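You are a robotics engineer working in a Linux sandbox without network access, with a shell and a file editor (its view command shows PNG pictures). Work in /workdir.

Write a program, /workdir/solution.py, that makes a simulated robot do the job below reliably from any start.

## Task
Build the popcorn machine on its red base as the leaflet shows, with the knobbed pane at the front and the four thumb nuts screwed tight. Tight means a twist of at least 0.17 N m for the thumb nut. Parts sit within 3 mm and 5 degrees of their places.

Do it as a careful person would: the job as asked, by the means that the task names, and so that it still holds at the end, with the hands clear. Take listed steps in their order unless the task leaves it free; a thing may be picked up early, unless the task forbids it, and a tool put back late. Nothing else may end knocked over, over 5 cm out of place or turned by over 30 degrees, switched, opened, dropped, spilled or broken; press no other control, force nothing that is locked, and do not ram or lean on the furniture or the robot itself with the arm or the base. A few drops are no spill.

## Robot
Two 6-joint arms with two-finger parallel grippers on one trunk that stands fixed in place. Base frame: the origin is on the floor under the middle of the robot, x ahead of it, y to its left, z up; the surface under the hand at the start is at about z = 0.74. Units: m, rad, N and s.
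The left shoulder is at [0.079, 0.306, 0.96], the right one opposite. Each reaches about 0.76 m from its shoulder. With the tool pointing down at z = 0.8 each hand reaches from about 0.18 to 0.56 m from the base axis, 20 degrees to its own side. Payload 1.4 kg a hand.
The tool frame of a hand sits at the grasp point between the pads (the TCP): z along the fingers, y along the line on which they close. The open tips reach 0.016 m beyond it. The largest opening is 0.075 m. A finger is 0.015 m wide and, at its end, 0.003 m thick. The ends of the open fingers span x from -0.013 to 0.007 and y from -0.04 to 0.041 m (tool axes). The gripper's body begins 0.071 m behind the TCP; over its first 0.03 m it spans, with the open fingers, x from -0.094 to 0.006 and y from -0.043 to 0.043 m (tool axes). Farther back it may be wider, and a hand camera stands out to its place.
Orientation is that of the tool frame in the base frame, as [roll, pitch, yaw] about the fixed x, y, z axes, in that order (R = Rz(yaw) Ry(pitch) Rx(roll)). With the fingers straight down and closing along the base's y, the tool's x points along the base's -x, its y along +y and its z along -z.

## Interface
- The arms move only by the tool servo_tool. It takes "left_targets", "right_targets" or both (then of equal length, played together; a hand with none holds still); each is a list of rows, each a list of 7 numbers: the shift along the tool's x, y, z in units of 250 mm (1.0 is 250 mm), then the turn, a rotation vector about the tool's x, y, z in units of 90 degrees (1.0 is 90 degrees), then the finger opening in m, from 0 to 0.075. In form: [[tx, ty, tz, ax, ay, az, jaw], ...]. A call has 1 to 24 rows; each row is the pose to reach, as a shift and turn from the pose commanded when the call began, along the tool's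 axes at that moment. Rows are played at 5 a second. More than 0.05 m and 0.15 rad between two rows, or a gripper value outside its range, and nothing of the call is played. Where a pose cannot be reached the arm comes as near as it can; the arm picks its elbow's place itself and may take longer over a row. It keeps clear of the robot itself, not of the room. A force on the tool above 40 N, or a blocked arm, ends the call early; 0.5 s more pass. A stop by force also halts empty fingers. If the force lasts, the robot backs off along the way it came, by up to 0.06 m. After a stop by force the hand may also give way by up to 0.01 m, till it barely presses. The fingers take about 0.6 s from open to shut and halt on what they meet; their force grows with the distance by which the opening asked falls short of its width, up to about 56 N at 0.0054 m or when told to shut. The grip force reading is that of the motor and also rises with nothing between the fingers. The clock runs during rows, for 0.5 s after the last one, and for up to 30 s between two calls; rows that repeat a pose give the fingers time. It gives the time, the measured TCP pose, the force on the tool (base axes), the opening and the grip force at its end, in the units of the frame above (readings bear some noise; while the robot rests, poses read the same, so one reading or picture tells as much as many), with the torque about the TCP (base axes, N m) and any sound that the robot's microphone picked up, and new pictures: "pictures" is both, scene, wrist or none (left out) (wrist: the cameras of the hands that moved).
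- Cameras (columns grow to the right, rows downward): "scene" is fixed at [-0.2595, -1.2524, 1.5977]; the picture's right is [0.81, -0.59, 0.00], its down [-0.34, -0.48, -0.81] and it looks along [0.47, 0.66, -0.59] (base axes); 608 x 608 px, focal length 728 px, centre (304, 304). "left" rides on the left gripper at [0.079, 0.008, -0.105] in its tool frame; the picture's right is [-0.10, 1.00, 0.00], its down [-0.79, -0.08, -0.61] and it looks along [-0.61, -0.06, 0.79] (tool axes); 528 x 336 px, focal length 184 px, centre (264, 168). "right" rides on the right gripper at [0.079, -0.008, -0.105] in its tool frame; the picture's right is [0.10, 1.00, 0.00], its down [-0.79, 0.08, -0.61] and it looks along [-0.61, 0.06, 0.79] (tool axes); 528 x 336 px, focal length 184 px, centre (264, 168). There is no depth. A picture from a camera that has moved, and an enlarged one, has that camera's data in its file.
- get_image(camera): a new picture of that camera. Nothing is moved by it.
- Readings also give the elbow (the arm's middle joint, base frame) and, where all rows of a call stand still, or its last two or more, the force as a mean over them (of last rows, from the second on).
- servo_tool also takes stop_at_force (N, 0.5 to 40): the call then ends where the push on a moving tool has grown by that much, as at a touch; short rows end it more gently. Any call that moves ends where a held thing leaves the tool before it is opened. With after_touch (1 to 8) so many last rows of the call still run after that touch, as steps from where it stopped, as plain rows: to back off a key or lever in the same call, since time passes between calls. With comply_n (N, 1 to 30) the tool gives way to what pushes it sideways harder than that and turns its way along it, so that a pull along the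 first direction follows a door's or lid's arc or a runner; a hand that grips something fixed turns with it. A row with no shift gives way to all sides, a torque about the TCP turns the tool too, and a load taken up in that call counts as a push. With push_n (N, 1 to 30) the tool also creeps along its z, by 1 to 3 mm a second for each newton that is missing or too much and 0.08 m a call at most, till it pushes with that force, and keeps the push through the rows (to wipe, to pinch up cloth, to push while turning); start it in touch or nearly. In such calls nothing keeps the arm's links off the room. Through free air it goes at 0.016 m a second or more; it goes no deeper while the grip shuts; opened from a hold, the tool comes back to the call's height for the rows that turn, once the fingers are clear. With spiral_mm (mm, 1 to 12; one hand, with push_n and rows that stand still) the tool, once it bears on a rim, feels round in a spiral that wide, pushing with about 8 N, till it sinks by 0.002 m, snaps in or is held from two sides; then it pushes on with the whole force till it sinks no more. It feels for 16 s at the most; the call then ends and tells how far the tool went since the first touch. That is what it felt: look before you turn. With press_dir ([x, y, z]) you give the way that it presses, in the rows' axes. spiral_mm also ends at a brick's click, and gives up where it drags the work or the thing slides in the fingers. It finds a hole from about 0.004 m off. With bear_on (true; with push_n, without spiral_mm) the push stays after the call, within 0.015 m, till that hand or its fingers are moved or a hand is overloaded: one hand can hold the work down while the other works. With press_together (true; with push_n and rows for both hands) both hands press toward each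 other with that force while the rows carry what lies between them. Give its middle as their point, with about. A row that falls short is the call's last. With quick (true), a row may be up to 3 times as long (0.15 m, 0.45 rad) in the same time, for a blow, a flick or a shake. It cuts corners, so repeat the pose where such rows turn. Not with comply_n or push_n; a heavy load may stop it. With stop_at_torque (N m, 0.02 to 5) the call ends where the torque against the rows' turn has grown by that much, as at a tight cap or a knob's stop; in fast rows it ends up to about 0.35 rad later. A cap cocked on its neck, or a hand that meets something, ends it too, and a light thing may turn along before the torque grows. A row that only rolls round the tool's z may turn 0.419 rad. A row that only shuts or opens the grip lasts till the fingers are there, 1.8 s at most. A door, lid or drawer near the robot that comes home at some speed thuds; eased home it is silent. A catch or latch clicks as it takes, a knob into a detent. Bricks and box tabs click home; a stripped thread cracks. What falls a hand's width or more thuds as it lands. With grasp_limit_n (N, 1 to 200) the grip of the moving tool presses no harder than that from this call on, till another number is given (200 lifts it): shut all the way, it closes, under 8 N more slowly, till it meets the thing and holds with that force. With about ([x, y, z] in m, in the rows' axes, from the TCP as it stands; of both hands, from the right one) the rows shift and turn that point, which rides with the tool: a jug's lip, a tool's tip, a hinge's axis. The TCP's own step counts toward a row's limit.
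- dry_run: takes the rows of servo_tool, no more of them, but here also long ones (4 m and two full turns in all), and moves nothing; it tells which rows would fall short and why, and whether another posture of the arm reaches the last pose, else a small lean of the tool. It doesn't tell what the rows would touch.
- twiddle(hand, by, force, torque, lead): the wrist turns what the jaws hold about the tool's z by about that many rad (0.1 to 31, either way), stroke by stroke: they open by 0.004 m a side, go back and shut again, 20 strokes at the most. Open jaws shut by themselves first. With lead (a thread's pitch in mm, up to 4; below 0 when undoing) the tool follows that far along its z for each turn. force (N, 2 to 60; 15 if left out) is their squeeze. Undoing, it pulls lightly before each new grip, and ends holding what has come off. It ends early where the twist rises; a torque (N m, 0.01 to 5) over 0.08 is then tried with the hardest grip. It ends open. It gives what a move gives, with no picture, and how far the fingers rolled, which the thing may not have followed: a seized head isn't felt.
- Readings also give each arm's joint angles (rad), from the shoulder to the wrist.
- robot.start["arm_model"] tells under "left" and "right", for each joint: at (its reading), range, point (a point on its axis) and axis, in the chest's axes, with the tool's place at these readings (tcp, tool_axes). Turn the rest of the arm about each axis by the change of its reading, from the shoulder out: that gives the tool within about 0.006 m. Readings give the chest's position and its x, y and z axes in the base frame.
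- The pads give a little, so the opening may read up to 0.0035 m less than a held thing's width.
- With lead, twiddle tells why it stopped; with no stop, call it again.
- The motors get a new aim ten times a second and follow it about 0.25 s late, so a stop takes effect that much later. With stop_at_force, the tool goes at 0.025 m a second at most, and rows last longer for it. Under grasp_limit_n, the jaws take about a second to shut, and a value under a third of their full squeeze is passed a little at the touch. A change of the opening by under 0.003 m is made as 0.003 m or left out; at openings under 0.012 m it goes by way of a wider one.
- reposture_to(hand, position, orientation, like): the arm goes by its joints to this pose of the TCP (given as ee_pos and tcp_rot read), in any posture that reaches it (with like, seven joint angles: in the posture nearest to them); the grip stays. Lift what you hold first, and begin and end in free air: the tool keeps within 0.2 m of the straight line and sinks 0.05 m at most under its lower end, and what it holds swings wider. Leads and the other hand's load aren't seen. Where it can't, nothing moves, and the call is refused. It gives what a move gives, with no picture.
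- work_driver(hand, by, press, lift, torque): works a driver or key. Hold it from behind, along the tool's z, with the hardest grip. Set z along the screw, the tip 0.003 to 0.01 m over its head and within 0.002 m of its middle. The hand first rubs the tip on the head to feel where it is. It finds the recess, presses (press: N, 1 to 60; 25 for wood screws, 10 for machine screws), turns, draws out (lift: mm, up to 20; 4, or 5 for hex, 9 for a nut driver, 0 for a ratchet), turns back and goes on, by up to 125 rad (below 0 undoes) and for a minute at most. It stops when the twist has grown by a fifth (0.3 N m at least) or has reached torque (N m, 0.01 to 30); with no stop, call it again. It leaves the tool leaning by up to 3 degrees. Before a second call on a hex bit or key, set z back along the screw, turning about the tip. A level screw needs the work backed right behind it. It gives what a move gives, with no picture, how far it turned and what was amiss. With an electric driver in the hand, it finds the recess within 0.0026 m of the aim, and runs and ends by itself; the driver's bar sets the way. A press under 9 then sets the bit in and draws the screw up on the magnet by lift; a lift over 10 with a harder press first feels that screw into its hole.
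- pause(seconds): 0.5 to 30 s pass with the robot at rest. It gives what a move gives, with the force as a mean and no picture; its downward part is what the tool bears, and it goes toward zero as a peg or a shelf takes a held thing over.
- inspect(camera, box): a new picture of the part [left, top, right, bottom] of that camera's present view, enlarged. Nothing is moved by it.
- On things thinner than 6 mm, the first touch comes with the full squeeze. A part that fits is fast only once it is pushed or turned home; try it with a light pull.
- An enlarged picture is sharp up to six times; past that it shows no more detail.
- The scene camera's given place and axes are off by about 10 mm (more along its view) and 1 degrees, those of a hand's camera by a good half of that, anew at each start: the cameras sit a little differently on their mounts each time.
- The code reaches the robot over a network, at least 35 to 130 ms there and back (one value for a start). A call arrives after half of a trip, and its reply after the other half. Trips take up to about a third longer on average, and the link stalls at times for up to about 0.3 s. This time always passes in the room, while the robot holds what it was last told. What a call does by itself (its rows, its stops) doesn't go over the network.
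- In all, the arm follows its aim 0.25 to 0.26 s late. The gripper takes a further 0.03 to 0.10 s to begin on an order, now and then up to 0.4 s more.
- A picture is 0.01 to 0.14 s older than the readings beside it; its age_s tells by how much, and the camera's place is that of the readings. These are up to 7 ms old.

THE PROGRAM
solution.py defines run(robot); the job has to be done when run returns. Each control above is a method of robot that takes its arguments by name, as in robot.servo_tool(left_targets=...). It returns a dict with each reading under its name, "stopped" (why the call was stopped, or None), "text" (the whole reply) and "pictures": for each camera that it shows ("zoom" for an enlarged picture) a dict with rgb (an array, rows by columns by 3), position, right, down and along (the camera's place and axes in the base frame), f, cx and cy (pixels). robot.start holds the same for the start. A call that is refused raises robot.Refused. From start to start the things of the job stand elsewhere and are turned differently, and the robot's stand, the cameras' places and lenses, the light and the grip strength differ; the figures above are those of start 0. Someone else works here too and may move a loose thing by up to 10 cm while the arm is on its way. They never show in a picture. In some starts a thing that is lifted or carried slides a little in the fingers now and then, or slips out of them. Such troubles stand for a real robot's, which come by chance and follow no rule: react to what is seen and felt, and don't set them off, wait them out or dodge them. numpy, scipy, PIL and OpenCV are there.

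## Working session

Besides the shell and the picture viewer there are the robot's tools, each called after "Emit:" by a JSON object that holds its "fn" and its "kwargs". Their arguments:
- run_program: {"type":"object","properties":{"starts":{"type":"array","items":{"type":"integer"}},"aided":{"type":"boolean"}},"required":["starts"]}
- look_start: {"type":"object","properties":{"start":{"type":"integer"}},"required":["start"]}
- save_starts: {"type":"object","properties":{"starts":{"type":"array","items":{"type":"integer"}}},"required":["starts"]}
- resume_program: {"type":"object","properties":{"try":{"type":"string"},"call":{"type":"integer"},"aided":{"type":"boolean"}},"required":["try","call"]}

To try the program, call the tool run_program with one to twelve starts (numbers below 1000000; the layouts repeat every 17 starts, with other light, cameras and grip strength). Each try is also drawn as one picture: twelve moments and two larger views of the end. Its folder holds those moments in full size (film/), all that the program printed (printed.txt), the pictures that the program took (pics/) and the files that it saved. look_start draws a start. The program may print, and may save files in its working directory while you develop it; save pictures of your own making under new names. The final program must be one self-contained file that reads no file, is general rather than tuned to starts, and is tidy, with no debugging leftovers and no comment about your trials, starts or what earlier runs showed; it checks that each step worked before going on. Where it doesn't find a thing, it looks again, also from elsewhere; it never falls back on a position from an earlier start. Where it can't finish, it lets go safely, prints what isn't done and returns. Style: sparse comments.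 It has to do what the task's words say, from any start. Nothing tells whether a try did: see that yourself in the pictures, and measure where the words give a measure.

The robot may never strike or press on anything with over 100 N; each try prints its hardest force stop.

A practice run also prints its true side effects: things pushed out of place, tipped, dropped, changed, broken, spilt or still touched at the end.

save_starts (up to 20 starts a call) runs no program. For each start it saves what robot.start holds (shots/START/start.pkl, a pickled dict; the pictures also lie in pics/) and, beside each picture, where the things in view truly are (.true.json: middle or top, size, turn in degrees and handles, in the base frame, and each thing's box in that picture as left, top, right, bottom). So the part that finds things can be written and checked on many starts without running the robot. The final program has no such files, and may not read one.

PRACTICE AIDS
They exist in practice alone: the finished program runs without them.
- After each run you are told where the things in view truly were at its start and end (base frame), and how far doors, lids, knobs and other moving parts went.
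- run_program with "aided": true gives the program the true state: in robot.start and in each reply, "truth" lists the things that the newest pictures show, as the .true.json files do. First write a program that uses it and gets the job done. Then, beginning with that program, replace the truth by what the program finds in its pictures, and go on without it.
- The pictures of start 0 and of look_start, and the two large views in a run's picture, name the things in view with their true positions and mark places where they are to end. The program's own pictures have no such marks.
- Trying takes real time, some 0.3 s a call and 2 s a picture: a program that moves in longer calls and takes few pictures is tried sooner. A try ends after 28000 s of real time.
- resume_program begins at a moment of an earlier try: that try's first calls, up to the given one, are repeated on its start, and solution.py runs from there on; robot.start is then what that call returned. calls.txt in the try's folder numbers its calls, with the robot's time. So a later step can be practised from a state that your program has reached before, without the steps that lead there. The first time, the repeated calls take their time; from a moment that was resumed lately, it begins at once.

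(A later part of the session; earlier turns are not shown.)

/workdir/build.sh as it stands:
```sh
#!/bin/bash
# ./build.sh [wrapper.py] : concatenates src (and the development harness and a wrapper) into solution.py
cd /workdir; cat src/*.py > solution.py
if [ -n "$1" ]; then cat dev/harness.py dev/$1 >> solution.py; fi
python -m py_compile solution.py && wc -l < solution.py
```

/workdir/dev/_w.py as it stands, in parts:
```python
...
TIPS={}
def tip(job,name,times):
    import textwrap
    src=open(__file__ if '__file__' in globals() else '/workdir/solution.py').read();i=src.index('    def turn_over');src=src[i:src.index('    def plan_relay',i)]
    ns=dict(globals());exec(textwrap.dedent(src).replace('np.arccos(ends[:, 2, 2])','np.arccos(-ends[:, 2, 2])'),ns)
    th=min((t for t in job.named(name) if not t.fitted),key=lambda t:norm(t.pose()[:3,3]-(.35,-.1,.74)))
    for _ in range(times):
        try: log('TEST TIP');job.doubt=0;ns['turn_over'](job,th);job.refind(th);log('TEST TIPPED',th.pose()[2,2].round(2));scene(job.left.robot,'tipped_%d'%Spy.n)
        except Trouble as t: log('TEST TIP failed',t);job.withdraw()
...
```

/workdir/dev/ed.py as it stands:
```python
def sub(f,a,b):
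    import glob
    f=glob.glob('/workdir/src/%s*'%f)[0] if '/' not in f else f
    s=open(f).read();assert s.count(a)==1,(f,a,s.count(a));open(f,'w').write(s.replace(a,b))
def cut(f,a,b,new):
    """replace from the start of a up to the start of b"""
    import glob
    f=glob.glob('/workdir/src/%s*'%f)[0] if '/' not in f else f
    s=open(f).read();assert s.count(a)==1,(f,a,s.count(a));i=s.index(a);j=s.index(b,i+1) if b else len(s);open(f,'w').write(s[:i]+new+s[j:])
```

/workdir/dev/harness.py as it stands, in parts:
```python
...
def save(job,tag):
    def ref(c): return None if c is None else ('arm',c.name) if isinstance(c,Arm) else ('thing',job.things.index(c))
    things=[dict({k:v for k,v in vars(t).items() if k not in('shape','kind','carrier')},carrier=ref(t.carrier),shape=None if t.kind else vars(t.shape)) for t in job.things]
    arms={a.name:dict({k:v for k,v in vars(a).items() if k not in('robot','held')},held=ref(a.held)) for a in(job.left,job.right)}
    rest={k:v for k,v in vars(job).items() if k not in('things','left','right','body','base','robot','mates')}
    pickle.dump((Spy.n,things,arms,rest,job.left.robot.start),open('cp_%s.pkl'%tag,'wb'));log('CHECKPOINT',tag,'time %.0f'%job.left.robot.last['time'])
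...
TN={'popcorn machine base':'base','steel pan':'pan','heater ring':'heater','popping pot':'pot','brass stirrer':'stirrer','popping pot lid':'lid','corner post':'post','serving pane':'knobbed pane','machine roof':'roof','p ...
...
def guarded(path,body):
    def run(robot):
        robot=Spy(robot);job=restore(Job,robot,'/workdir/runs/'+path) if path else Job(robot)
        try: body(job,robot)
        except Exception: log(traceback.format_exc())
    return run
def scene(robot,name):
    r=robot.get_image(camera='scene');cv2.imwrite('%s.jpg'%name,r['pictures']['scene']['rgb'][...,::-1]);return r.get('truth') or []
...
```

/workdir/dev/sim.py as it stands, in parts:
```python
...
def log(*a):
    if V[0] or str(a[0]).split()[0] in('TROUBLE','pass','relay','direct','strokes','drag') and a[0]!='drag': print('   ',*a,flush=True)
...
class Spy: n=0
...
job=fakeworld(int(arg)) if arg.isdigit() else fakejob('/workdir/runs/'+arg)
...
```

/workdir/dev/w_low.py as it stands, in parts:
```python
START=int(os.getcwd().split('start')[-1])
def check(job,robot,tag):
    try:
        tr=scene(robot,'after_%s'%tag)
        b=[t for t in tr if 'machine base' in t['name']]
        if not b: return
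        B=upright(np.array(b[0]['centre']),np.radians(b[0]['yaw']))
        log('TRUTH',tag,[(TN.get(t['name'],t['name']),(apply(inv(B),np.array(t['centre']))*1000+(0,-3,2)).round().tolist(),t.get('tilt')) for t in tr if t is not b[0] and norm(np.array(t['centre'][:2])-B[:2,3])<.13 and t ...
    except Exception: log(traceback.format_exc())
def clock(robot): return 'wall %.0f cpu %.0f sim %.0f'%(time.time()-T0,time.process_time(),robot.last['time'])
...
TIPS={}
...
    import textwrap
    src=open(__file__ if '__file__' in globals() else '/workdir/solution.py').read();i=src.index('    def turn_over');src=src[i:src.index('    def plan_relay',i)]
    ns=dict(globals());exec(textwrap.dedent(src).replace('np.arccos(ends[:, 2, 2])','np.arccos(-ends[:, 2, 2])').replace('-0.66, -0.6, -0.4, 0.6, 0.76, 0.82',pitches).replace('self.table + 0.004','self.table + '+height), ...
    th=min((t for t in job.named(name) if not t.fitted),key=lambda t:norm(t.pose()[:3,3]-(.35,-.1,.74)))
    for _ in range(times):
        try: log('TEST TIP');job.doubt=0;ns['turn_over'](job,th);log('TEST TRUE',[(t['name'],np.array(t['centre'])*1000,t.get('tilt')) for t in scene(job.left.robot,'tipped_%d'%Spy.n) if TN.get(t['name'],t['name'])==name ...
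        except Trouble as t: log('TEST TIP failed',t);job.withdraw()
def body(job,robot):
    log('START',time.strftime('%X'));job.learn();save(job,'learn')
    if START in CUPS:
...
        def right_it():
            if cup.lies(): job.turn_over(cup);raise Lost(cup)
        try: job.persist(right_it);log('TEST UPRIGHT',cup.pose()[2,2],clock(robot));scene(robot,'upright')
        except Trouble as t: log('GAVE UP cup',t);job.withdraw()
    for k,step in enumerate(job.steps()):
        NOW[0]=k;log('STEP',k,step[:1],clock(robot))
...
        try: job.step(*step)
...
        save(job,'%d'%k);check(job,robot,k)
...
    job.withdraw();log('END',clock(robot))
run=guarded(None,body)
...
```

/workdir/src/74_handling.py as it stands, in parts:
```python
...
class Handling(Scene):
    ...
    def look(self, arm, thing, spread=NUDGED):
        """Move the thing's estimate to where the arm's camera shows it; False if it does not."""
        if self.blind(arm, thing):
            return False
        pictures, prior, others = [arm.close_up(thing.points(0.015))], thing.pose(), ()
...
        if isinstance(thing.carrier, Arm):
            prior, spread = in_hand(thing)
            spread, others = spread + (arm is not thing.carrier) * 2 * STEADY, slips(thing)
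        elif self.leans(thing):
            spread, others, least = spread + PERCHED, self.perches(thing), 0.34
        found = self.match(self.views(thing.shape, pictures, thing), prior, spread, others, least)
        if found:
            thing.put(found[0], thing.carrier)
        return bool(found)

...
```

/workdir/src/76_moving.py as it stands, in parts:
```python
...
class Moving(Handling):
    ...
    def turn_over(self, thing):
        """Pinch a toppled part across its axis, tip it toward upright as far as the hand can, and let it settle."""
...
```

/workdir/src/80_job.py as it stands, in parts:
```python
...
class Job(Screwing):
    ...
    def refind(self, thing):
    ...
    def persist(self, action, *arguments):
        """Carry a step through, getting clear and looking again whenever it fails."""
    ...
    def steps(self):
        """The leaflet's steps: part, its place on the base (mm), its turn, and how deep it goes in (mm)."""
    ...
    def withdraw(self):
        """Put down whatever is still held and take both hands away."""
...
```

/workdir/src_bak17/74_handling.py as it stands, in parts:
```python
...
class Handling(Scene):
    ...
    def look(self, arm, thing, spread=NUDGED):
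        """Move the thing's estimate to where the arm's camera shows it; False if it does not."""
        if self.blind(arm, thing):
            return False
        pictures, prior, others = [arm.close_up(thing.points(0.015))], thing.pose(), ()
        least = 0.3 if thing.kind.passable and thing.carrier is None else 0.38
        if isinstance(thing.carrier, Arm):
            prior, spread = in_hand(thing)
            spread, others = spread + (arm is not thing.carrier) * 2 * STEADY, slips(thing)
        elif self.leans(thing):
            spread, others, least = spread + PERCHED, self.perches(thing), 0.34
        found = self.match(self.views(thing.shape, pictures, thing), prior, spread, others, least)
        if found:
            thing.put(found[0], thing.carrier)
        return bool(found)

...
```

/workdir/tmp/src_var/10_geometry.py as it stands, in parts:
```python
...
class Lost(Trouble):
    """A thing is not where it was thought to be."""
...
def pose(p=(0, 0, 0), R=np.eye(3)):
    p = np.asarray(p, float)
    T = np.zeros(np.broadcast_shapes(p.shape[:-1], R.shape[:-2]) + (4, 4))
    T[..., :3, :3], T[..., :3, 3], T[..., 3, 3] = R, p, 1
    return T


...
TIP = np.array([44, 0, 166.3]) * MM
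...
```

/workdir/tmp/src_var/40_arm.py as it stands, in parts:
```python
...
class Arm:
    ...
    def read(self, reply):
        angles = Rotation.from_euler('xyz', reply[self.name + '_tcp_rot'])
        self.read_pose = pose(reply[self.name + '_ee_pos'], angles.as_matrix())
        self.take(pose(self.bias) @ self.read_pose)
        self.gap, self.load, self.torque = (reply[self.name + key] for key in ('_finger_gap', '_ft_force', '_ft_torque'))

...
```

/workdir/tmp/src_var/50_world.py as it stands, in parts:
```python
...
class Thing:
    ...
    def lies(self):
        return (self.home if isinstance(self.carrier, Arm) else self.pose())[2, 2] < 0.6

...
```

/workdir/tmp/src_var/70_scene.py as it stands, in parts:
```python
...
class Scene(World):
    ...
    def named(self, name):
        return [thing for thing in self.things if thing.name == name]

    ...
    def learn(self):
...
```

View /workdir/tmp/x.png

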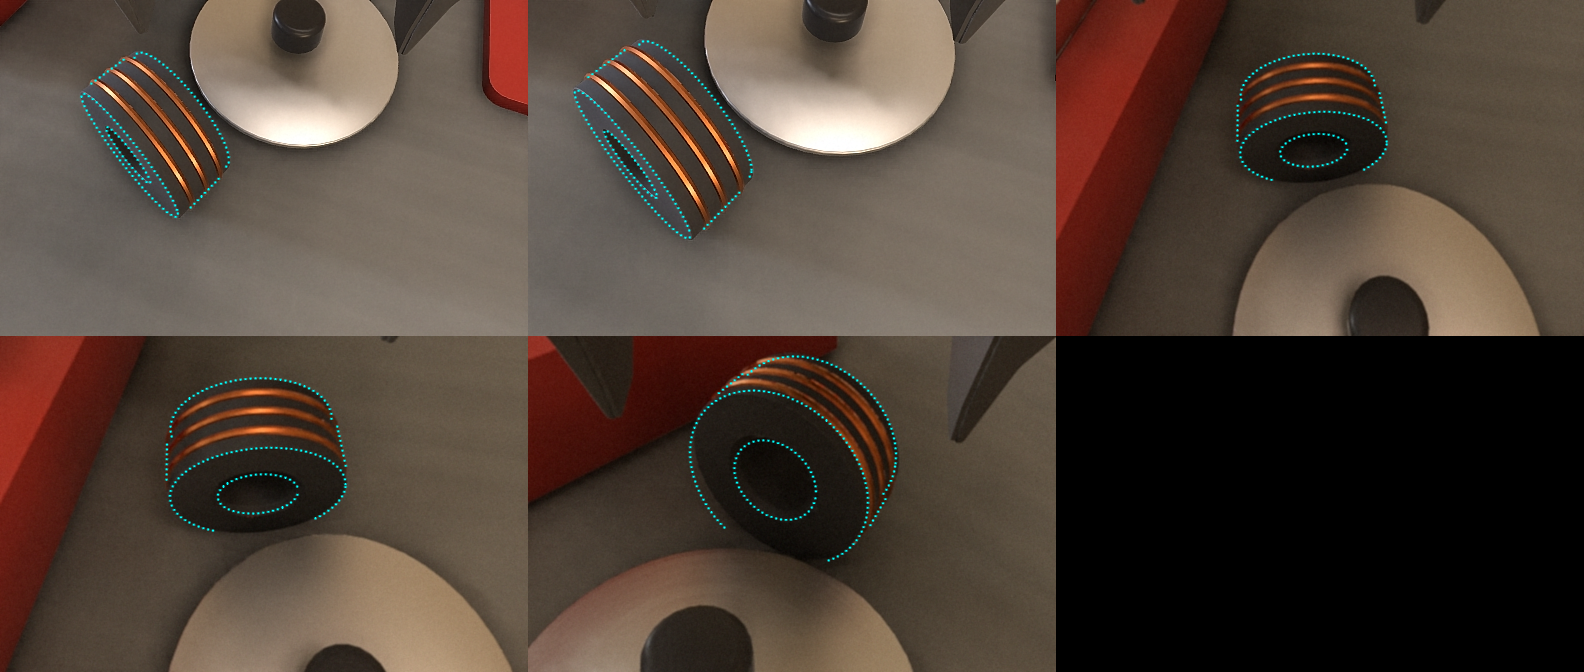

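```bash
cd /workdir/dev && python - <<'E'
from ed import *
sub('74_',"least = 0.3 if thing.kind.passable and thing.carrier is None else 0.38","least = 0.3 if thing.carrier is None and (thing.kind.passable or thing.lies()) else 0.38")
s=open('/workdir/dev/w_low.py').read()
s=s.replace("def tip(job,name,times):","def tip(job,name,times,pitches='0.9,1.0,1.1',height='0.02'):")
s=s.replace(".replace('np.arccos(ends[:, 2, 2])','np.arccos(-ends[:, 2, 2])')",".replace('np.arccos(ends[:, 2, 2])','np.arccos(-ends[:, 2, 2])').replace('-0.66, -0.6, -0.4, 0.6, 0.76, 0.82',pitches).replace('self.table + 0.004','self.table + '+height)")
s=s.replace("try: log('TEST TIP');job.doubt=0;ns['turn_over'](job,th);job.refind(th);log('TEST TIPPED',th.pose()[2,2].round(2));scene(job.left.robot,'tipped_%d'%Spy.n)",
 "try: log('TEST TIP');job.doubt=0;ns['turn_over'](job,th);log('TEST TRUE',[(t['name'],np.array(t['centre'])*1000,t.get('tilt')) for t in scene(job.left.robot,'tipped_%d'%Spy.n) if TN.get(t['name'],t['name'])==name]);job.doubt=.2;job.refind(th);log('TEST TIPPED',th.pose()[2,2].round(2))")
i=s.index('def body')
s=s[:i]+'''def body(job,robot):
    log('START',time.strftime('%X'));job.learn();save(job,'learn')
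    if START in CUPS:
        tip(job,'cup',1,'1.5,1.6,1.7','0.05');cup=job.named('cup')[0]
        def right_it():
            if cup.lies(): job.turn_over(cup);raise Lost(cup)
        try: job.persist(right_it);log('TEST UPRIGHT',cup.pose()[2,2],clock(robot));scene(robot,'upright')
        except Trouble as t: log('GAVE UP cup',t);job.withdraw()
    for k,step in enumerate(job.steps()):
        NOW[0]=k;log('STEP',k,step[:1],clock(robot))
        if (START,k) in TIPS: tip(job,step[0],1)
        try: job.step(*step)
        except Trouble as t: log('GAVE UP',k,t);job.withdraw();break
        save(job,'%d'%k);check(job,robot,k)
        if k==3: break
    job.withdraw();log('END',clock(robot))
run=guarded(None,body)
LIMIT=30;CUPS=(214,215,216,217)
DROP={(212,1):1,(212,3):2,(219,1):2,(219,3):2,(220,1):2,(220,3):2,(211,1):2,(211,3):2,(214,1):2,(215,3):2}
TIPS={(s,k) for s in(205,216,217,218,221,222) for k in(1,3)}
'''
open('/workdir/dev/w_low.py','w').write(s)
E
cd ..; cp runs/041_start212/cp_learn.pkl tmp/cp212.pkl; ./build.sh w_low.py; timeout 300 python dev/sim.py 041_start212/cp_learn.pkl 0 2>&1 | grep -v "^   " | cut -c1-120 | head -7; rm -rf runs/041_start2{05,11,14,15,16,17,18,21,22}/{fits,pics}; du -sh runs
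```

```text
2625
0 pan cpu 2 sim 43 pics 16 calls 23
1 heater cpu 2 sim 40 pics 16 calls 20
2 pot cpu 2 sim 38 pics 16 calls 20
3 stirrer cpu 2 sim 39 pics 16 calls 20
4 lid cpu 2 sim 36 pics 16 calls 19
5 post cpu 2 sim 59 pics 16 calls 26
6 post cpu 3 sim 81 pics 20 calls 42
3.6G	runs
```

Emit:
{"fn": "run_program", "kwargs": {"starts": [205,211,212,214,215,216,217,218,219,220,221,222], "aided": true}}

```text
start 205: the program ran to its end; ended at 762 s after 514 calls; force stops 0; side effects: none; picture: runs/042_start205/film.png
truly, at the start (base frame, m): popcorn machine base middle [0.485, -0.112, 0.792], turned 149.0 degrees; steel pan middle [0.335, -0.521, 0.75], turned 7.0 degrees; heater ring middle [0.303, -0.344, 0.751], turned -150.0 degrees; popping pot middle [0.589, -0.314, 0.764], turned -160.0 degrees; brass stirrer middle [0.299, -0.143, 0.757], turned -88.0 degrees; popping pot lid middle [0.442, -0.314, 0.755], turned -61.0 degrees; corner post middle [0.39, 0.255, 0.833], turned -90.0 degrees; corner post middle [0.45, 0.255, 0.833], turned -90.0 degrees; corner post middle [0.51, 0.255, 0.833], turned -90.0 degrees; corner post middle [0.57, 0.255, 0.833], turned -90.0 degrees; wide pane middle [0.58, 0.1, 0.809], turned -90.0 degrees; narrow pane middle [0.53, 0.1, 0.809], turned -90.0 degrees; narrow pane middle [0.48, 0.1, 0.809], turned -90.0 degrees; serving pane middle [0.424, 0.1, 0.809], turned -90.0 degrees; machine roof middle [0.552, -0.49, 0.754], turned -174.0 degrees; popcorn sign middle [0.38, 0.1, 0.784], turned -90.0 degrees
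truly, at the end (base frame, m): popcorn machine base middle [0.485, -0.112, 0.792], turned 149.0 degrees; steel pan middle [0.483, -0.115, 0.796], turned -31.0 degrees; heater ring middle [0.484, -0.115, 0.8], turned -66.0 degrees; popping pot middle [0.484, -0.115, 0.835], turned -142.0 degrees; brass stirrer middle [0.479, -0.108, 0.832], turned 118.0 degrees; popping pot lid middle [0.442, -0.314, 0.755], turned -61.0 degrees; corner post middle [0.39, 0.255, 0.833], turned -90.0 degrees; corner post middle [0.45, 0.255, 0.833], turned -90.0 degrees; corner post middle [0.51, 0.255, 0.833], turned -90.0 degrees; corner post middle [0.57, 0.255, 0.833], turned -90.0 degrees; wide pane middle [0.58, 0.1, 0.809], turned -90.0 degrees; narrow pane middle [0.53, 0.1, 0.809], turned -90.0 degrees; narrow pane middle [0.48, 0.1, 0.809], turned -90.0 degrees; serving pane middle [0.424, 0.1, 0.809], turned -90.0 degrees; machine roof middle [0.552, -0.49, 0.754], turned -174.0 degrees; popcorn sign middle [0.38, 0.1, 0.784], turned -90.0 degrees
Setback: the heater is not where it was
Setback: the heater is not where it was
Setback: the heater is not where it was
Setback: the heater is not where it was
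Setback: the heater is not where it was
Setback: the stirrer is not where it was

start 211: the program ran to its end; ended at 648 s after 456 calls; force stops 0; side effects: none; picture: runs/042_start211/film.png
truly, at the start (base frame, m): popcorn machine base middle [0.574, -0.171, 0.792], turned -108.0 degrees; steel pan middle [0.383, -0.592, 0.75], turned 5.0 degrees; heater ring middle [0.351, -0.47, 0.751], turned -53.0 degrees; popping pot middle [0.685, -0.371, 0.764], turned -122.0 degrees; brass stirrer middle [0.353, -0.232, 0.757], turned 79.0 degrees; popping pot lid middle [0.488, -0.381, 0.755], turned -95.0 degrees; corner post middle [0.44, 0.205, 0.833], turned -90.0 degrees; corner post middle [0.5, 0.205, 0.833], turned -90.0 degrees; corner post middle [0.56, 0.205, 0.833], turned -90.0 degrees; corner post middle [0.62, 0.205, 0.833], turned -90.0 degrees; wide pane middle [0.63, 0.05, 0.809], turned -90.0 degrees; narrow pane middle [0.58, 0.05, 0.809], turned -90.0 degrees; narrow pane middle [0.53, 0.05, 0.809], turned -90.0 degrees; serving pane middle [0.474, 0.05, 0.809], turned -90.0 degrees; machine roof middle [0.618, -0.587, 0.754], turned 108.0 degrees; popcorn sign middle [0.43, 0.05, 0.784], turned -90.0 degrees
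truly, at the end (base frame, m): popcorn machine base middle [0.574, -0.171, 0.792], turned -108.0 degrees; steel pan middle [0.576, -0.171, 0.796], turned 72.0 degrees; heater ring middle [0.576, -0.172, 0.8], turned -63.0 degrees; popping pot middle [0.577, -0.172, 0.835], turned -104.0 degrees; brass stirrer middle [0.575, -0.164, 0.832], turned 104.0 degrees; popping pot lid middle [0.488, -0.382, 0.755], turned -96.0 degrees; corner post middle [0.44, 0.205, 0.833], turned -90.0 degrees; corner post middle [0.5, 0.205, 0.833], turned -90.0 degrees; corner post middle [0.56, 0.205, 0.833], turned -90.0 degrees; corner post middle [0.62, 0.205, 0.833], turned -90.0 degrees; wide pane middle [0.63, 0.05, 0.809], turned -90.0 degrees; narrow pane middle [0.58, 0.05, 0.809], turned -90.0 degrees; narrow pane middle [0.53, 0.05, 0.809], turned -90.0 degrees; serving pane middle [0.474, 0.05, 0.809], turned -90.0 degrees; machine roof middle [0.618, -0.587, 0.754], turned 108.0 degrees; popcorn sign middle [0.43, 0.05, 0.784], turned -90.0 degrees
Setback: the heater is not where it was
Setback: the stirrer is not where it was
Setback: the stirrer is not where it was

start 212: the program ran to its end; ended at 564 s after 387 calls; force stops 0; side effects: none; picture: runs/042_start212/film.png
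truly, at the start (base frame, m): popcorn machine base middle [0.461, -0.157, 0.792], turned -95.0 degrees; steel pan middle [0.316, -0.551, 0.75], turned 26.0 degrees; heater ring middle [0.293, -0.421, 0.751], turned -131.0 degrees; popping pot middle [0.621, -0.37, 0.764], turned -101.0 degrees; brass stirrer middle [0.297, -0.337, 0.757], turned 87.0 degrees; popping pot lid middle [0.46, -0.372, 0.755], turned -64.0 degrees; corner post middle [0.39, 0.205, 0.833], turned -90.0 degrees; corner post middle [0.45, 0.205, 0.833], turned -90.0 degrees; corner post middle [0.51, 0.205, 0.833], turned -90.0 degrees; corner post middle [0.57, 0.205, 0.833], turned -90.0 degrees; wide pane middle [0.58, 0.05, 0.809], turned -90.0 degrees; narrow pane middle [0.53, 0.05, 0.809], turned -90.0 degrees; narrow pane middle [0.48, 0.05, 0.809], turned -90.0 degrees; serving pane middle [0.424, 0.05, 0.809], turned -90.0 degrees; machine roof middle [0.521, -0.605, 0.754], turned 77.0 degrees; popcorn sign middle [0.38, 0.05, 0.784], turned -90.0 degrees
truly, at the end (base frame, m): popcorn machine base middle [0.461, -0.157, 0.792], turned -95.0 degrees; steel pan middle [0.463, -0.158, 0.796], turned 85.0 degrees; heater ring middle [0.465, -0.157, 0.8], turned -109.0 degrees; popping pot middle [0.465, -0.157, 0.835], turned -87.0 degrees; brass stirrer middle [0.459, -0.164, 0.832], turned -126.0 degrees; popping pot lid middle [0.46, -0.372, 0.755], turned -63.0 degrees; corner post middle [0.39, 0.205, 0.833], turned -90.0 degrees; corner post middle [0.45, 0.205, 0.833], turned -90.0 degrees; corner post middle [0.51, 0.205, 0.833], turned -90.0 degrees; corner post middle [0.57, 0.205, 0.833], turned -90.0 degrees; wide pane middle [0.58, 0.05, 0.809], turned -90.0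 degrees; narrow pane middle [0.53, 0.05, 0.809], turned -90.0 degrees; narrow pane middle [0.48, 0.05, 0.809], turned -90.0 degrees; serving pane middle [0.424, 0.05, 0.809], turned -90.0 degrees; machine roof middle [0.521, -0.605, 0.754], turned 77.0 degrees; popcorn sign middle [0.38, 0.05, 0.784], turned -90.0 degrees
Setback: the heater is not where it was
Setback: the stirrer is not where it was
Setback: the stirrer is not where it was

start 214: the program ran to its end; ended at 520 s after 355 calls; force stops 0; side effects: none; picture: runs/042_start214/film.png
truly, at the start (base frame, m): popcorn machine base middle [0.474, -0.117, 0.792], turned -91.0 degrees; steel pan middle [0.339, -0.581, 0.75], turned -117.0 degrees; heater ring middle [0.296, -0.354, 0.751], turned 156.0 degrees; popping pot middle [0.575, -0.336, 0.764], turned -34.0 degrees; brass stirrer middle [0.653, -0.116, 0.757], turned 52.0 degrees; popping pot lid middle [0.441, -0.345, 0.755], turned -83.0 degrees; corner post middle [0.39, 0.255, 0.833], turned -90.0 degrees; corner post middle [0.45, 0.255, 0.833], turned -90.0 degrees; corner post middle [0.51, 0.255, 0.833], turned -90.0 degrees; corner post middle [0.57, 0.255, 0.833], turned -90.0 degrees; wide pane middle [0.58, 0.1, 0.809], turned -90.0 degrees; narrow pane middle [0.53, 0.1, 0.809], turned -90.0 degrees; narrow pane middle [0.48, 0.1, 0.809], turned -90.0 degrees; serving pane middle [0.424, 0.1, 0.809], turned -90.0 degrees; machine roof middle [0.577, -0.572, 0.754], turned 104.0 degrees; popcorn sign middle [0.38, 0.1, 0.784], turned -90.0 degrees
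truly, at the end (base frame, m): popcorn machine base middle [0.474, -0.117, 0.792], turned -91.0 degrees; steel pan middle [0.476, -0.117, 0.796], turned 89.0 degrees; heater ring middle [0.477, -0.117, 0.8], turned -110.0 degrees; popping pot middle [0.477, -0.117, 0.835], turned -10.0 degrees; brass stirrer middle [0.485, -0.118, 0.832], turned -1.0 degrees; popping pot lid middle [0.441, -0.345, 0.755], turned -84.0 degrees; corner post middle [0.39, 0.255, 0.833], turned -90.0 degrees; corner post middle [0.45, 0.255, 0.833], turned -90.0 degrees; corner post middle [0.51, 0.255, 0.833], turned -90.0 degrees; corner post middle [0.57, 0.255, 0.833], turned -90.0 degrees; wide pane middle [0.58, 0.1, 0.809], turned -90.0 degrees; narrow pane middle [0.53, 0.1, 0.809], turned -90.0 degrees; narrow pane middle [0.48, 0.1, 0.809], turned -90.0 degrees; serving pane middle [0.424, 0.1, 0.809], turned -90.0 degrees; machine roof middle [0.577, -0.572, 0.754], turned 104.0 degrees; popcorn sign middle [0.38, 0.1, 0.784], turned -90.0 degrees
Setback: the heater is not where it was

start 215: the program ran to its end; ended at 410 s after 303 calls; force stops 0; side effects: none; picture: runs/042_start215/film.png
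truly, at the start (base frame, m): popcorn machine base middle [0.514, -0.107, 0.792], turned -93.0 degrees; steel pan middle [0.381, -0.529, 0.75], turned 104.0 degrees; heater ring middle [0.369, -0.36, 0.751], turned 92.0 degrees; popping pot middle [0.635, -0.365, 0.764], turned -20.0 degrees; brass stirrer middle [0.359, -0.25, 0.757], turned -88.0 degrees; popping pot lid middle [0.464, -0.371, 0.755], turned 84.0 degrees; corner post middle [0.44, 0.255, 0.833], turned -90.0 degrees; corner post middle [0.5, 0.255, 0.833], turned -90.0 degrees; corner post middle [0.56, 0.255, 0.833], turned -90.0 degrees; corner post middle [0.62, 0.255, 0.833], turned -90.0 degrees; wide pane middle [0.63, 0.1, 0.809], turned -90.0 degrees; narrow pane middle [0.58, 0.1, 0.809], turned -90.0 degrees; narrow pane middle [0.53, 0.1, 0.809], turned -90.0 degrees; serving pane middle [0.474, 0.1, 0.809], turned -90.0 degrees; machine roof middle [0.584, -0.548, 0.754], turned 0.0 degrees; popcorn sign middle [0.43, 0.1, 0.784], turned -90.0 degrees
truly, at the end (base frame, m): popcorn machine base middle [0.514, -0.107, 0.792], turned -93.0 degrees; steel pan middle [0.516, -0.106, 0.796], turned -93.0 degrees; popping pot middle [0.518, -0.107, 0.835], turned 2.0 degrees; brass stirrer middle [0.483, -0.245, 0.763], turned 120.0 degrees; popping pot lid middle [0.464, -0.371, 0.755], turned 84.0 degrees; corner post middle [0.44, 0.255, 0.833], turned -90.0 degrees; corner post middle [0.5, 0.255, 0.833], turned -90.0 degrees; corner post middle [0.56, 0.255, 0.833], turned -90.0 degrees; corner post middle [0.62, 0.255, 0.833], turned -90.0 degrees; wide pane middle [0.63, 0.1, 0.809], turned -90.0 degrees; narrow pane middle [0.58, 0.1, 0.809], turned -90.0 degrees; narrow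 pane middle [0.53, 0.1, 0.809], turned -90.0 degrees; serving pane middle [0.474, 0.1, 0.809], turned -90.0 degrees; machine roof middle [0.584, -0.548, 0.754], turned 0.0 degrees; popcorn sign middle [0.43, 0.1, 0.784], turned -90.0 degrees; kernel cup middle [0.337, -0.076, 0.761], turned -3.0 degrees
Setback: the stirrer is not where it was
Setback: the stirrer could not be brought within reach
Setback: the stirrer could not be brought within reach
Setback: the stirrer could not be brought within reach
Setback: the stirrer could not be brought within reach
Setback: the stirrer could not be brought within reach
Setback: the stirrer could not be brought within reach
Setback: the stirrer could not be brought within reach
Setback: the stirrer could not be brought within reach
Setback: the stirrer could not be brought within reach
Setback: the stirrer could not be brought within reach
Setback: the stirrer could not be brought within reach

start 216: the program ran to its end; ended at 873 s after 609 calls; force stops 0; side effects: none; picture: runs/042_start216/film.png
truly, at the start (base frame, m): popcorn machine base middle [0.577, -0.175, 0.792], turned -75.0 degrees; steel pan middle [0.387, -0.547, 0.75], turned -127.0 degrees; heater ring middle [0.366, -0.096, 0.751], turned 161.0 degrees; popping pot middle [0.642, -0.387, 0.764], turned -58.0 degrees; brass stirrer middle [0.348, -0.388, 0.757], turned -27.0 degrees; popping pot lid middle [0.45, -0.371, 0.755], turned -91.0 degrees; corner post middle [0.44, 0.205, 0.833], turned -90.0 degrees; corner post middle [0.5, 0.205, 0.833], turned -90.0 degrees; corner post middle [0.56, 0.205, 0.833], turned -90.0 degrees; corner post middle [0.62, 0.205, 0.833], turned -90.0 degrees; wide pane middle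 [0.63, 0.05, 0.809], turned -90.0 degrees; narrow pane middle [0.58, 0.05, 0.809], turned -90.0 degrees; narrow pane middle [0.53, 0.05, 0.809], turned -90.0 degrees; serving pane middle [0.474, 0.05, 0.809], turned -90.0 degrees; machine roof middle [0.6, -0.586, 0.754], turned 10.0 degrees; popcorn sign middle [0.43, 0.05, 0.784], turned -90.0 degrees
truly, at the end (base frame, m): popcorn machine base middle [0.577, -0.175, 0.792], turned -75.0 degrees; steel pan middle [0.581, -0.175, 0.796], turned -74.0 degrees; heater ring middle [0.579, -0.175, 0.8], turned -35.0 degrees; popping pot middle [0.58, -0.174, 0.835], turned -49.0 degrees; brass stirrer middle [0.588, -0.172, 0.832], turned 15.0 degrees; popping pot lid middle [0.45, -0.371, 0.755], turned -91.0 degrees; corner post middle [0.44, 0.205, 0.833], turned -90.0 degrees; corner post middle [0.5, 0.205, 0.833], turned -90.0 degrees; corner post middle [0.56, 0.205, 0.833], turned -90.0 degrees; corner post middle [0.62, 0.205, 0.833], turned -90.0 degrees; wide pane middle [0.63, 0.05, 0.809], turned -90.0 degrees; narrow pane middle [0.58, 0.05, 0.809], turned -90.0 degrees; narrow pane middle [0.53, 0.05, 0.809], turned -90.0 degrees; serving pane middle [0.474, 0.05, 0.809], turned -90.0 degrees; machine roof middle [0.6, -0.586, 0.754], turned 10.0 degrees; popcorn sign middle [0.43, 0.05, 0.784], turned -90.0 degrees
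Setback: the heater is not where it was
Setback: the heater is not where it was
Setback: the heater is not where it was
Setback: the heater is not where it was
Setback: the heater is not where it was
Setback: the heater is not where it was
Setback: the stirrer is not where it was

start 217: the program ran to its end; ended at 758 s after 493 calls; force stops 0; side effects: none; picture: runs/042_start217/film.png
truly, at the start (base frame, m): popcorn machine base middle [0.544, -0.102, 0.792], turned 9.0 degrees; steel pan middle [0.312, -0.499, 0.75], turned -50.0 degrees; heater ring middle [0.32, -0.176, 0.751], turned -118.0 degrees; popping pot middle [0.605, -0.274, 0.764], turned 96.0 degrees; brass stirrer middle [0.307, -0.302, 0.757], turned 28.0 degrees; popping pot lid middle [0.479, -0.295, 0.755], turned -94.0 degrees; corner post middle [0.39, 0.255, 0.833], turned -90.0 degrees; corner post middle [0.45, 0.255, 0.833], turned -90.0 degrees; corner post middle [0.51, 0.255, 0.833], turned -90.0 degrees; corner post middle [0.57, 0.255, 0.833], turned -90.0 degrees; wide pane middle [0.58, 0.1, 0.809], turned -90.0 degrees; narrow pane middle [0.53, 0.1, 0.809], turned -90.0 degrees; narrow pane middle [0.48, 0.1, 0.809], turned -90.0 degrees; serving pane middle [0.424, 0.1, 0.809], turned -90.0 degrees; machine roof middle [0.54, -0.525, 0.754], turned 133.0 degrees; popcorn sign middle [0.38, 0.1, 0.784], turned -90.0 degrees
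truly, at the end (base frame, m): popcorn machine base middle [0.544, -0.102, 0.792], turned 9.0 degrees; steel pan middle [0.543, -0.1, 0.796], turned 9.0 degrees; heater ring middle [0.543, -0.099, 0.8], turned -127.0 degrees; popping pot middle [0.544, -0.099, 0.835], turned 120.0 degrees; brass stirrer middle [0.542, -0.091, 0.832], turned 98.0 degrees; popping pot lid middle [0.479, -0.295, 0.755], turned -94.0 degrees; corner post middle [0.39, 0.255, 0.833], turned -90.0 degrees; corner post middle [0.45, 0.255, 0.833], turned -90.0 degrees; corner post middle [0.51, 0.255, 0.833], turned -90.0 degrees; corner post middle [0.57, 0.255, 0.833], turned -90.0 degrees; wide pane middle [0.58, 0.1, 0.809], turned -90.0 degrees; narrow pane middle [0.53, 0.1, 0.809], turned -90.0 degrees; narrow pane middle [0.48, 0.1, 0.809], turned -90.0 degrees; serving pane middle [0.424, 0.1, 0.809], turned -90.0 degrees; machine roof middle [0.54, -0.525, 0.754], turned 133.0 degrees; popcorn sign middle [0.38, 0.1, 0.784], turned -90.0 degrees
Setback: the heater is not where it was
Setback: the heater is not where it was
Setback: the heater is not where it was
Setback: the heater is not where it was
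Setback: the stirrer is not where it was
Setback: the right arm was stopped on its way

start 218: the program ran to its end; ended at 951 s after 648 calls; force stops 0; side effects: none; picture: runs/042_start218/film.png
truly, at the start (base frame, m): popcorn machine base middle [0.514, -0.173, 0.792], turned -75.0 degrees; steel pan middle [0.334, -0.637, 0.75], turned -73.0 degrees; heater ring middle [0.309, -0.462, 0.751], turned -2.0 degrees; popping pot middle [0.547, -0.381, 0.764], turned -88.0 degrees; brass stirrer middle [0.317, -0.126, 0.757], turned -84.0 degrees; popping pot lid middle [0.339, -0.335, 0.755], turned -86.0 degrees; corner post middle [0.39, 0.205, 0.833], turned -90.0 degrees; corner post middle [0.45, 0.205, 0.833], turned -90.0 degrees; corner post middle [0.51, 0.205, 0.833], turned -90.0 degrees; corner post middle [0.57, 0.205, 0.833], turned -90.0 degrees; wide pane middle [0.58, 0.05, 0.809], turned -90.0 degrees; narrow pane middle [0.53, 0.05, 0.809], turned -90.0 degrees; narrow pane middle [0.48, 0.05, 0.809], turned -90.0 degrees; serving pane middle [0.424, 0.05, 0.809], turned -90.0 degrees; machine roof middle [0.541, -0.587, 0.754], turned -165.0 degrees; popcorn sign middle [0.38, 0.05, 0.784], turned -90.0 degrees
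truly, at the end (base frame, m): popcorn machine base middle [0.514, -0.173, 0.792], turned -75.0 degrees; steel pan middle [0.516, -0.171, 0.796], turned -75.0 degrees; heater ring middle [0.517, -0.172, 0.8], turned 33.0 degrees; popping pot middle [0.517, -0.172, 0.835], turned -80.0 degrees; brass stirrer middle [0.525, -0.169, 0.832], turned 15.0 degrees; popping pot lid middle [0.339, -0.335, 0.755], turned -86.0 degrees; corner post middle [0.39, 0.205, 0.833], turned -90.0 degrees; corner post middle [0.45, 0.205, 0.833], turned -90.0 degrees; corner post middle [0.51, 0.205, 0.833], turned -90.0 degrees; corner post middle [0.57, 0.205, 0.833], turned -90.0 degrees; wide pane middle [0.58, 0.05, 0.809], turned -90.0 degrees; narrow pane middle [0.53, 0.05, 0.809], turned -90.0 degrees; narrow pane middle [0.48, 0.05, 0.809], turned -90.0 degrees; serving pane middle [0.424, 0.05, 0.809], turned -90.0 degrees; machine roof middle [0.541, -0.587, 0.754], turned -165.0 degrees; popcorn sign middle [0.38, 0.05, 0.784], turned -90.0 degrees
Setback: the heater is not where it was
Setback: the heater is not where it was
Setback: the stirrer is not where it was

start 219: the program ran to its end; ended at 598 s after 403 calls; force stops 0; side effects: none; picture: runs/042_start219/film.png
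truly, at the start (base frame, m): popcorn machine base middle [0.467, -0.21, 0.792], turned -98.0 degrees; steel pan middle [0.313, -0.636, 0.75], turned -149.0 degrees; heater ring middle [0.289, -0.413, 0.751], turned 112.0 degrees; popping pot middle [0.569, -0.392, 0.764], turned -72.0 degrees; brass stirrer middle [0.312, -0.162, 0.757], turned -98.0 degrees; popping pot lid middle [0.427, -0.428, 0.755], turned -56.0 degrees; corner post middle [0.39, 0.155, 0.833], turned -90.0 degrees; corner post middle [0.45, 0.155, 0.833], turned -90.0 degrees; corner post middle [0.51, 0.155, 0.833], turned -90.0 degrees; corner post middle [0.57, 0.155, 0.833], turned -90.0 degrees; wide pane middle [0.58, 0.0, 0.809], turned -90.0 degrees; narrow pane middle [0.53, 0.0, 0.809], turned -90.0 degrees; narrow pane middle [0.48, 0.0, 0.809], turned -90.0 degrees; serving pane middle [0.424, 0.0, 0.809], turned -90.0 degrees; machine roof middle [0.512, -0.616, 0.754], turned -92.0 degrees; popcorn sign middle [0.38, 0.0, 0.784], turned -90.0 degrees
truly, at the end (base frame, m): popcorn machine base middle [0.467, -0.21, 0.792], turned -98.0 degrees; steel pan middle [0.469, -0.211, 0.796], turned -98.0 degrees; heater ring middle [0.47, -0.211, 0.8], turned 34.0 degrees; popping pot middle [0.469, -0.21, 0.835], turned -51.0 degrees; brass stirrer middle [0.465, -0.218, 0.832], turned -128.0 degrees; popping pot lid middle [0.429, -0.428, 0.755], turned -55.0 degrees; corner post middle [0.39, 0.155, 0.833], turned -90.0 degrees; corner post middle [0.45, 0.155, 0.833], turned -90.0 degrees; corner post middle [0.51, 0.155, 0.833], turned -90.0 degrees; corner post middle [0.57, 0.155, 0.833], turned -90.0 degrees; wide pane middle [0.58, 0.0, 0.809], turned -90.0 degrees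; narrow pane middle [0.53, 0.0, 0.809], turned -90.0 degrees; narrow pane middle [0.48, 0.0, 0.809], turned -90.0 degrees; serving pane middle [0.424, 0.0, 0.809], turned -90.0 degrees; machine roof middle [0.512, -0.616, 0.754], turned -92.0 degrees; popcorn sign middle [0.38, 0.0, 0.784], turned -90.0 degrees
Setback: the heater is not where it was
Setback: the stirrer is not where it was
Setback: the stirrer is not where it was

start 220: the program ran to its end; ended at 1407 s after 895 calls; force stops 0; side effects: pm stirrer on the floor; picture: runs/042_start220/film.png
truly, at the start (base frame, m): popcorn machine base middle [0.477, -0.03, 0.792], turned -90.0 degrees; steel pan middle [0.33, -0.478, 0.75], turned -21.0 degrees; heater ring middle [0.305, -0.109, 0.751], turned -96.0 degrees; popping pot middle [0.649, 0.01, 0.764], turned 24.0 degrees; brass stirrer middle [0.446, -0.325, 0.757], turned -82.0 degrees; popping pot lid middle [0.434, -0.218, 0.755], turned -84.0 degrees; corner post middle [0.39, 0.355, 0.833], turned -90.0 degrees; corner post middle [0.45, 0.355, 0.833], turned -90.0 degrees; corner post middle [0.51, 0.355, 0.833], turned -90.0 degrees; corner post middle [0.57, 0.355, 0.833], turned -90.0 degrees; wide pane middle [0.58, 0.2, 0.809], turned -90.0 degrees; narrow pane middle [0.53, 0.2, 0.809], turned -90.0 degrees; narrow pane middle [0.48, 0.2, 0.809], turned -90.0 degrees; serving pane middle [0.424, 0.2, 0.809], turned -90.0 degrees; machine roof middle [0.541, -0.481, 0.754], turned -13.0 degrees; popcorn sign middle [0.38, 0.2, 0.784], turned -90.0 degrees
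truly, at the end (base frame, m): popcorn machine base middle [0.352, -0.376, 0.792], turned -63.0 degrees; steel pan middle [0.354, -0.374, 0.796], turned 117.0 degrees; heater ring middle [0.354, -0.374, 0.8], turned -77.0 degrees; popping pot middle [0.356, -0.374, 0.835], turned 11.0 degrees; popping pot lid middle [0.326, -0.607, 0.755], turned -141.0 degrees; corner post middle [0.39, 0.355, 0.833], turned -90.0 degrees; corner post middle [0.45, 0.355, 0.833], turned -90.0 degrees; corner post middle [0.51, 0.355, 0.833], turned -90.0 degrees; corner post middle [0.57, 0.355, 0.833], turned -90.0 degrees; wide pane middle [0.58, 0.2, 0.809], turned -90.0 degrees; narrow pane middle [0.53, 0.2, 0.809], turned -90.0 degrees; narrow pane middle [0.48, 0.2, 0.809], turned -90.0 degrees; serving pane middle [0.424, 0.2, 0.809], turned -90.0 degrees; machine roof middle [0.56, -0.49, 0.754], turned -17.0 degrees; popcorn sign middle [0.38, 0.2, 0.784], turned -90.0 degrees; kernel cup middle [0.54, -0.317, 0.761], turned 177.0 degrees
Setback: the heater is not where it was
Setback: the stirrer is not where it was
Setback: the stirrer is not where it was
Setback: the stirrer is not where it was
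Setback: the right arm is held back
Setback: the stirrer is not where it was
Setback: the stirrer is not where it was
Setback: the stirrer is not where it was
Setback: the stirrer is not where it was
Setback: the stirrer is not where it was
Setback: the stirrer is not where it was
Setback: the stirrer is not where it was
Setback: the stirrer was not found again

start 221: the program ran to its end; ended at 765 s after 530 calls; force stops 0; side effects: none; picture: runs/042_start221/film.png
truly, at the start (base frame, m): popcorn machine base middle [0.471, -0.227, 0.792], turned -89.0 degrees; steel pan middle [0.291, -0.678, 0.75], turned 122.0 degrees; heater ring middle [0.269, -0.346, 0.751], turned -139.0 degrees; popping pot middle [0.661, -0.219, 0.764], turned -75.0 degrees; brass stirrer middle [0.539, -0.409, 0.757], turned -62.0 degrees; popping pot lid middle [0.398, -0.419, 0.755], turned -101.0 degrees; corner post middle [0.34, 0.155, 0.833], turned -90.0 degrees; corner post middle [0.4, 0.155, 0.833], turned -90.0 degrees; corner post middle [0.46, 0.155, 0.833], turned -90.0 degrees; corner post middle [0.52, 0.155, 0.833], turned -90.0 degrees; wide pane middle [0.53, 0.0, 0.809], turned -90.0 degrees; narrow pane middle [0.48, 0.0, 0.809], turned -90.0 degrees; narrow pane middle [0.43, 0.0, 0.809], turned -90.0 degrees; serving pane middle [0.374, 0.0, 0.809], turned -90.0 degrees; machine roof middle [0.492, -0.61, 0.754], turned -95.0 degrees; popcorn sign middle [0.33, 0.0, 0.784], turned -90.0 degrees
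truly, at the end (base frame, m): popcorn machine base middle [0.471, -0.227, 0.792], turned -89.0 degrees; steel pan middle [0.473, -0.226, 0.796], turned -89.0 degrees; heater ring middle [0.474, -0.227, 0.8], turned 113.0 degrees; popping pot middle [0.474, -0.227, 0.835], turned -109.0 degrees; brass stirrer middle [0.469, -0.234, 0.832], turned -119.0 degrees; popping pot lid middle [0.398, -0.419, 0.755], turned -101.0 degrees; corner post middle [0.34, 0.155, 0.833], turned -90.0 degrees; corner post middle [0.4, 0.155, 0.833], turned -90.0 degrees; corner post middle [0.46, 0.155, 0.833], turned -90.0 degrees; corner post middle [0.52, 0.155, 0.833], turned -90.0 degrees; wide pane middle [0.53, 0.0, 0.809], turned -90.0 degrees; narrow pane middle [0.48, 0.0, 0.809], turned -90.0 degrees; narrow pane middle [0.43, 0.0, 0.809], turned -90.0 degrees; serving pane middle [0.374, 0.0, 0.809], turned -90.0 degrees; machine roof middle [0.492, -0.61, 0.754], turned -95.0 degrees; popcorn sign middle [0.33, 0.0, 0.784], turned -90.0 degrees
solution.py:1791: RuntimeWarning: invalid value encountered in arccos
  log('turn over', plan[0].name, round(cost, 2), *np.degrees(np.arccos([T[2, 2], plan[2][2, 2], -(T @ plan[1])[2, 2], -(plan[2] @ plan[1])[2, 2]])).round(), plan[2][:3, 3] * 1000)
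Setback: the heater is not where it was
Setback: the heater is not where it was
Setback: the heater is not where it was
Setback: the heater is not where it was
Setback: the stirrer is not where it was

start 222: the program ran to its end; ended at 614 s after 428 calls; force stops 0; side effects: none; picture: runs/042_start222/film.png
truly, at the start (base frame, m): popcorn machine base middle [0.485, -0.112, 0.792], turned 149.0 degrees; steel pan middle [0.335, -0.521, 0.75], turned 7.0 degrees; heater ring middle [0.303, -0.344, 0.751], turned -150.0 degrees; popping pot middle [0.589, -0.314, 0.764], turned -160.0 degrees; brass stirrer middle [0.299, -0.143, 0.757], turned -88.0 degrees; popping pot lid middle [0.442, -0.314, 0.755], turned -61.0 degrees; corner post middle [0.39, 0.255, 0.833], turned -90.0 degrees; corner post middle [0.45, 0.255, 0.833], turned -90.0 degrees; corner post middle [0.51, 0.255, 0.833], turned -90.0 degrees; corner post middle [0.57, 0.255, 0.833], turned -90.0 degrees; wide pane middle [0.58, 0.1, 0.809], turned -90.0 degrees; narrow pane middle [0.53, 0.1, 0.809], turned -90.0 degrees; narrow pane middle [0.48, 0.1, 0.809], turned -90.0 degrees; serving pane middle [0.424, 0.1, 0.809], turned -90.0 degrees; machine roof middle [0.552, -0.49, 0.754], turned -174.0 degrees; popcorn sign middle [0.38, 0.1, 0.784], turned -90.0 degrees
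truly, at the end (base frame, m): popcorn machine base middle [0.485, -0.112, 0.792], turned 149.0 degrees; steel pan middle [0.483, -0.115, 0.796], turned -30.0 degrees; heater ring middle [0.483, -0.115, 0.8], turned -79.0 degrees; popping pot middle [0.484, -0.115, 0.835], turned -140.0 degrees; brass stirrer middle [0.479, -0.122, 0.832], turned -120.0 degrees; popping pot lid middle [0.442, -0.314, 0.755], turned -61.0 degrees; corner post middle [0.39, 0.255, 0.833], turned -90.0 degrees; corner post middle [0.45, 0.255, 0.833], turned -90.0 degrees; corner post middle [0.51, 0.255, 0.833], turned -90.0 degrees; corner post middle [0.57, 0.255, 0.833], turned -90.0 degrees; wide pane middle [0.58, 0.1, 0.809], turned -90.0 degrees; narrow pane middle [0.53, 0.1, 0.809], turned -90.0 degrees; narrow pane middle [0.48, 0.1, 0.809], turned -90.0 degrees; serving pane middle [0.424, 0.1, 0.809], turned -90.0 degrees; machine roof middle [0.552, -0.49, 0.754], turned -174.0 degrees; popcorn sign middle [0.38, 0.1, 0.784], turned -90.0 degrees
Setback: the heater is not where it was
Setback: the stirrer is not where it was
```

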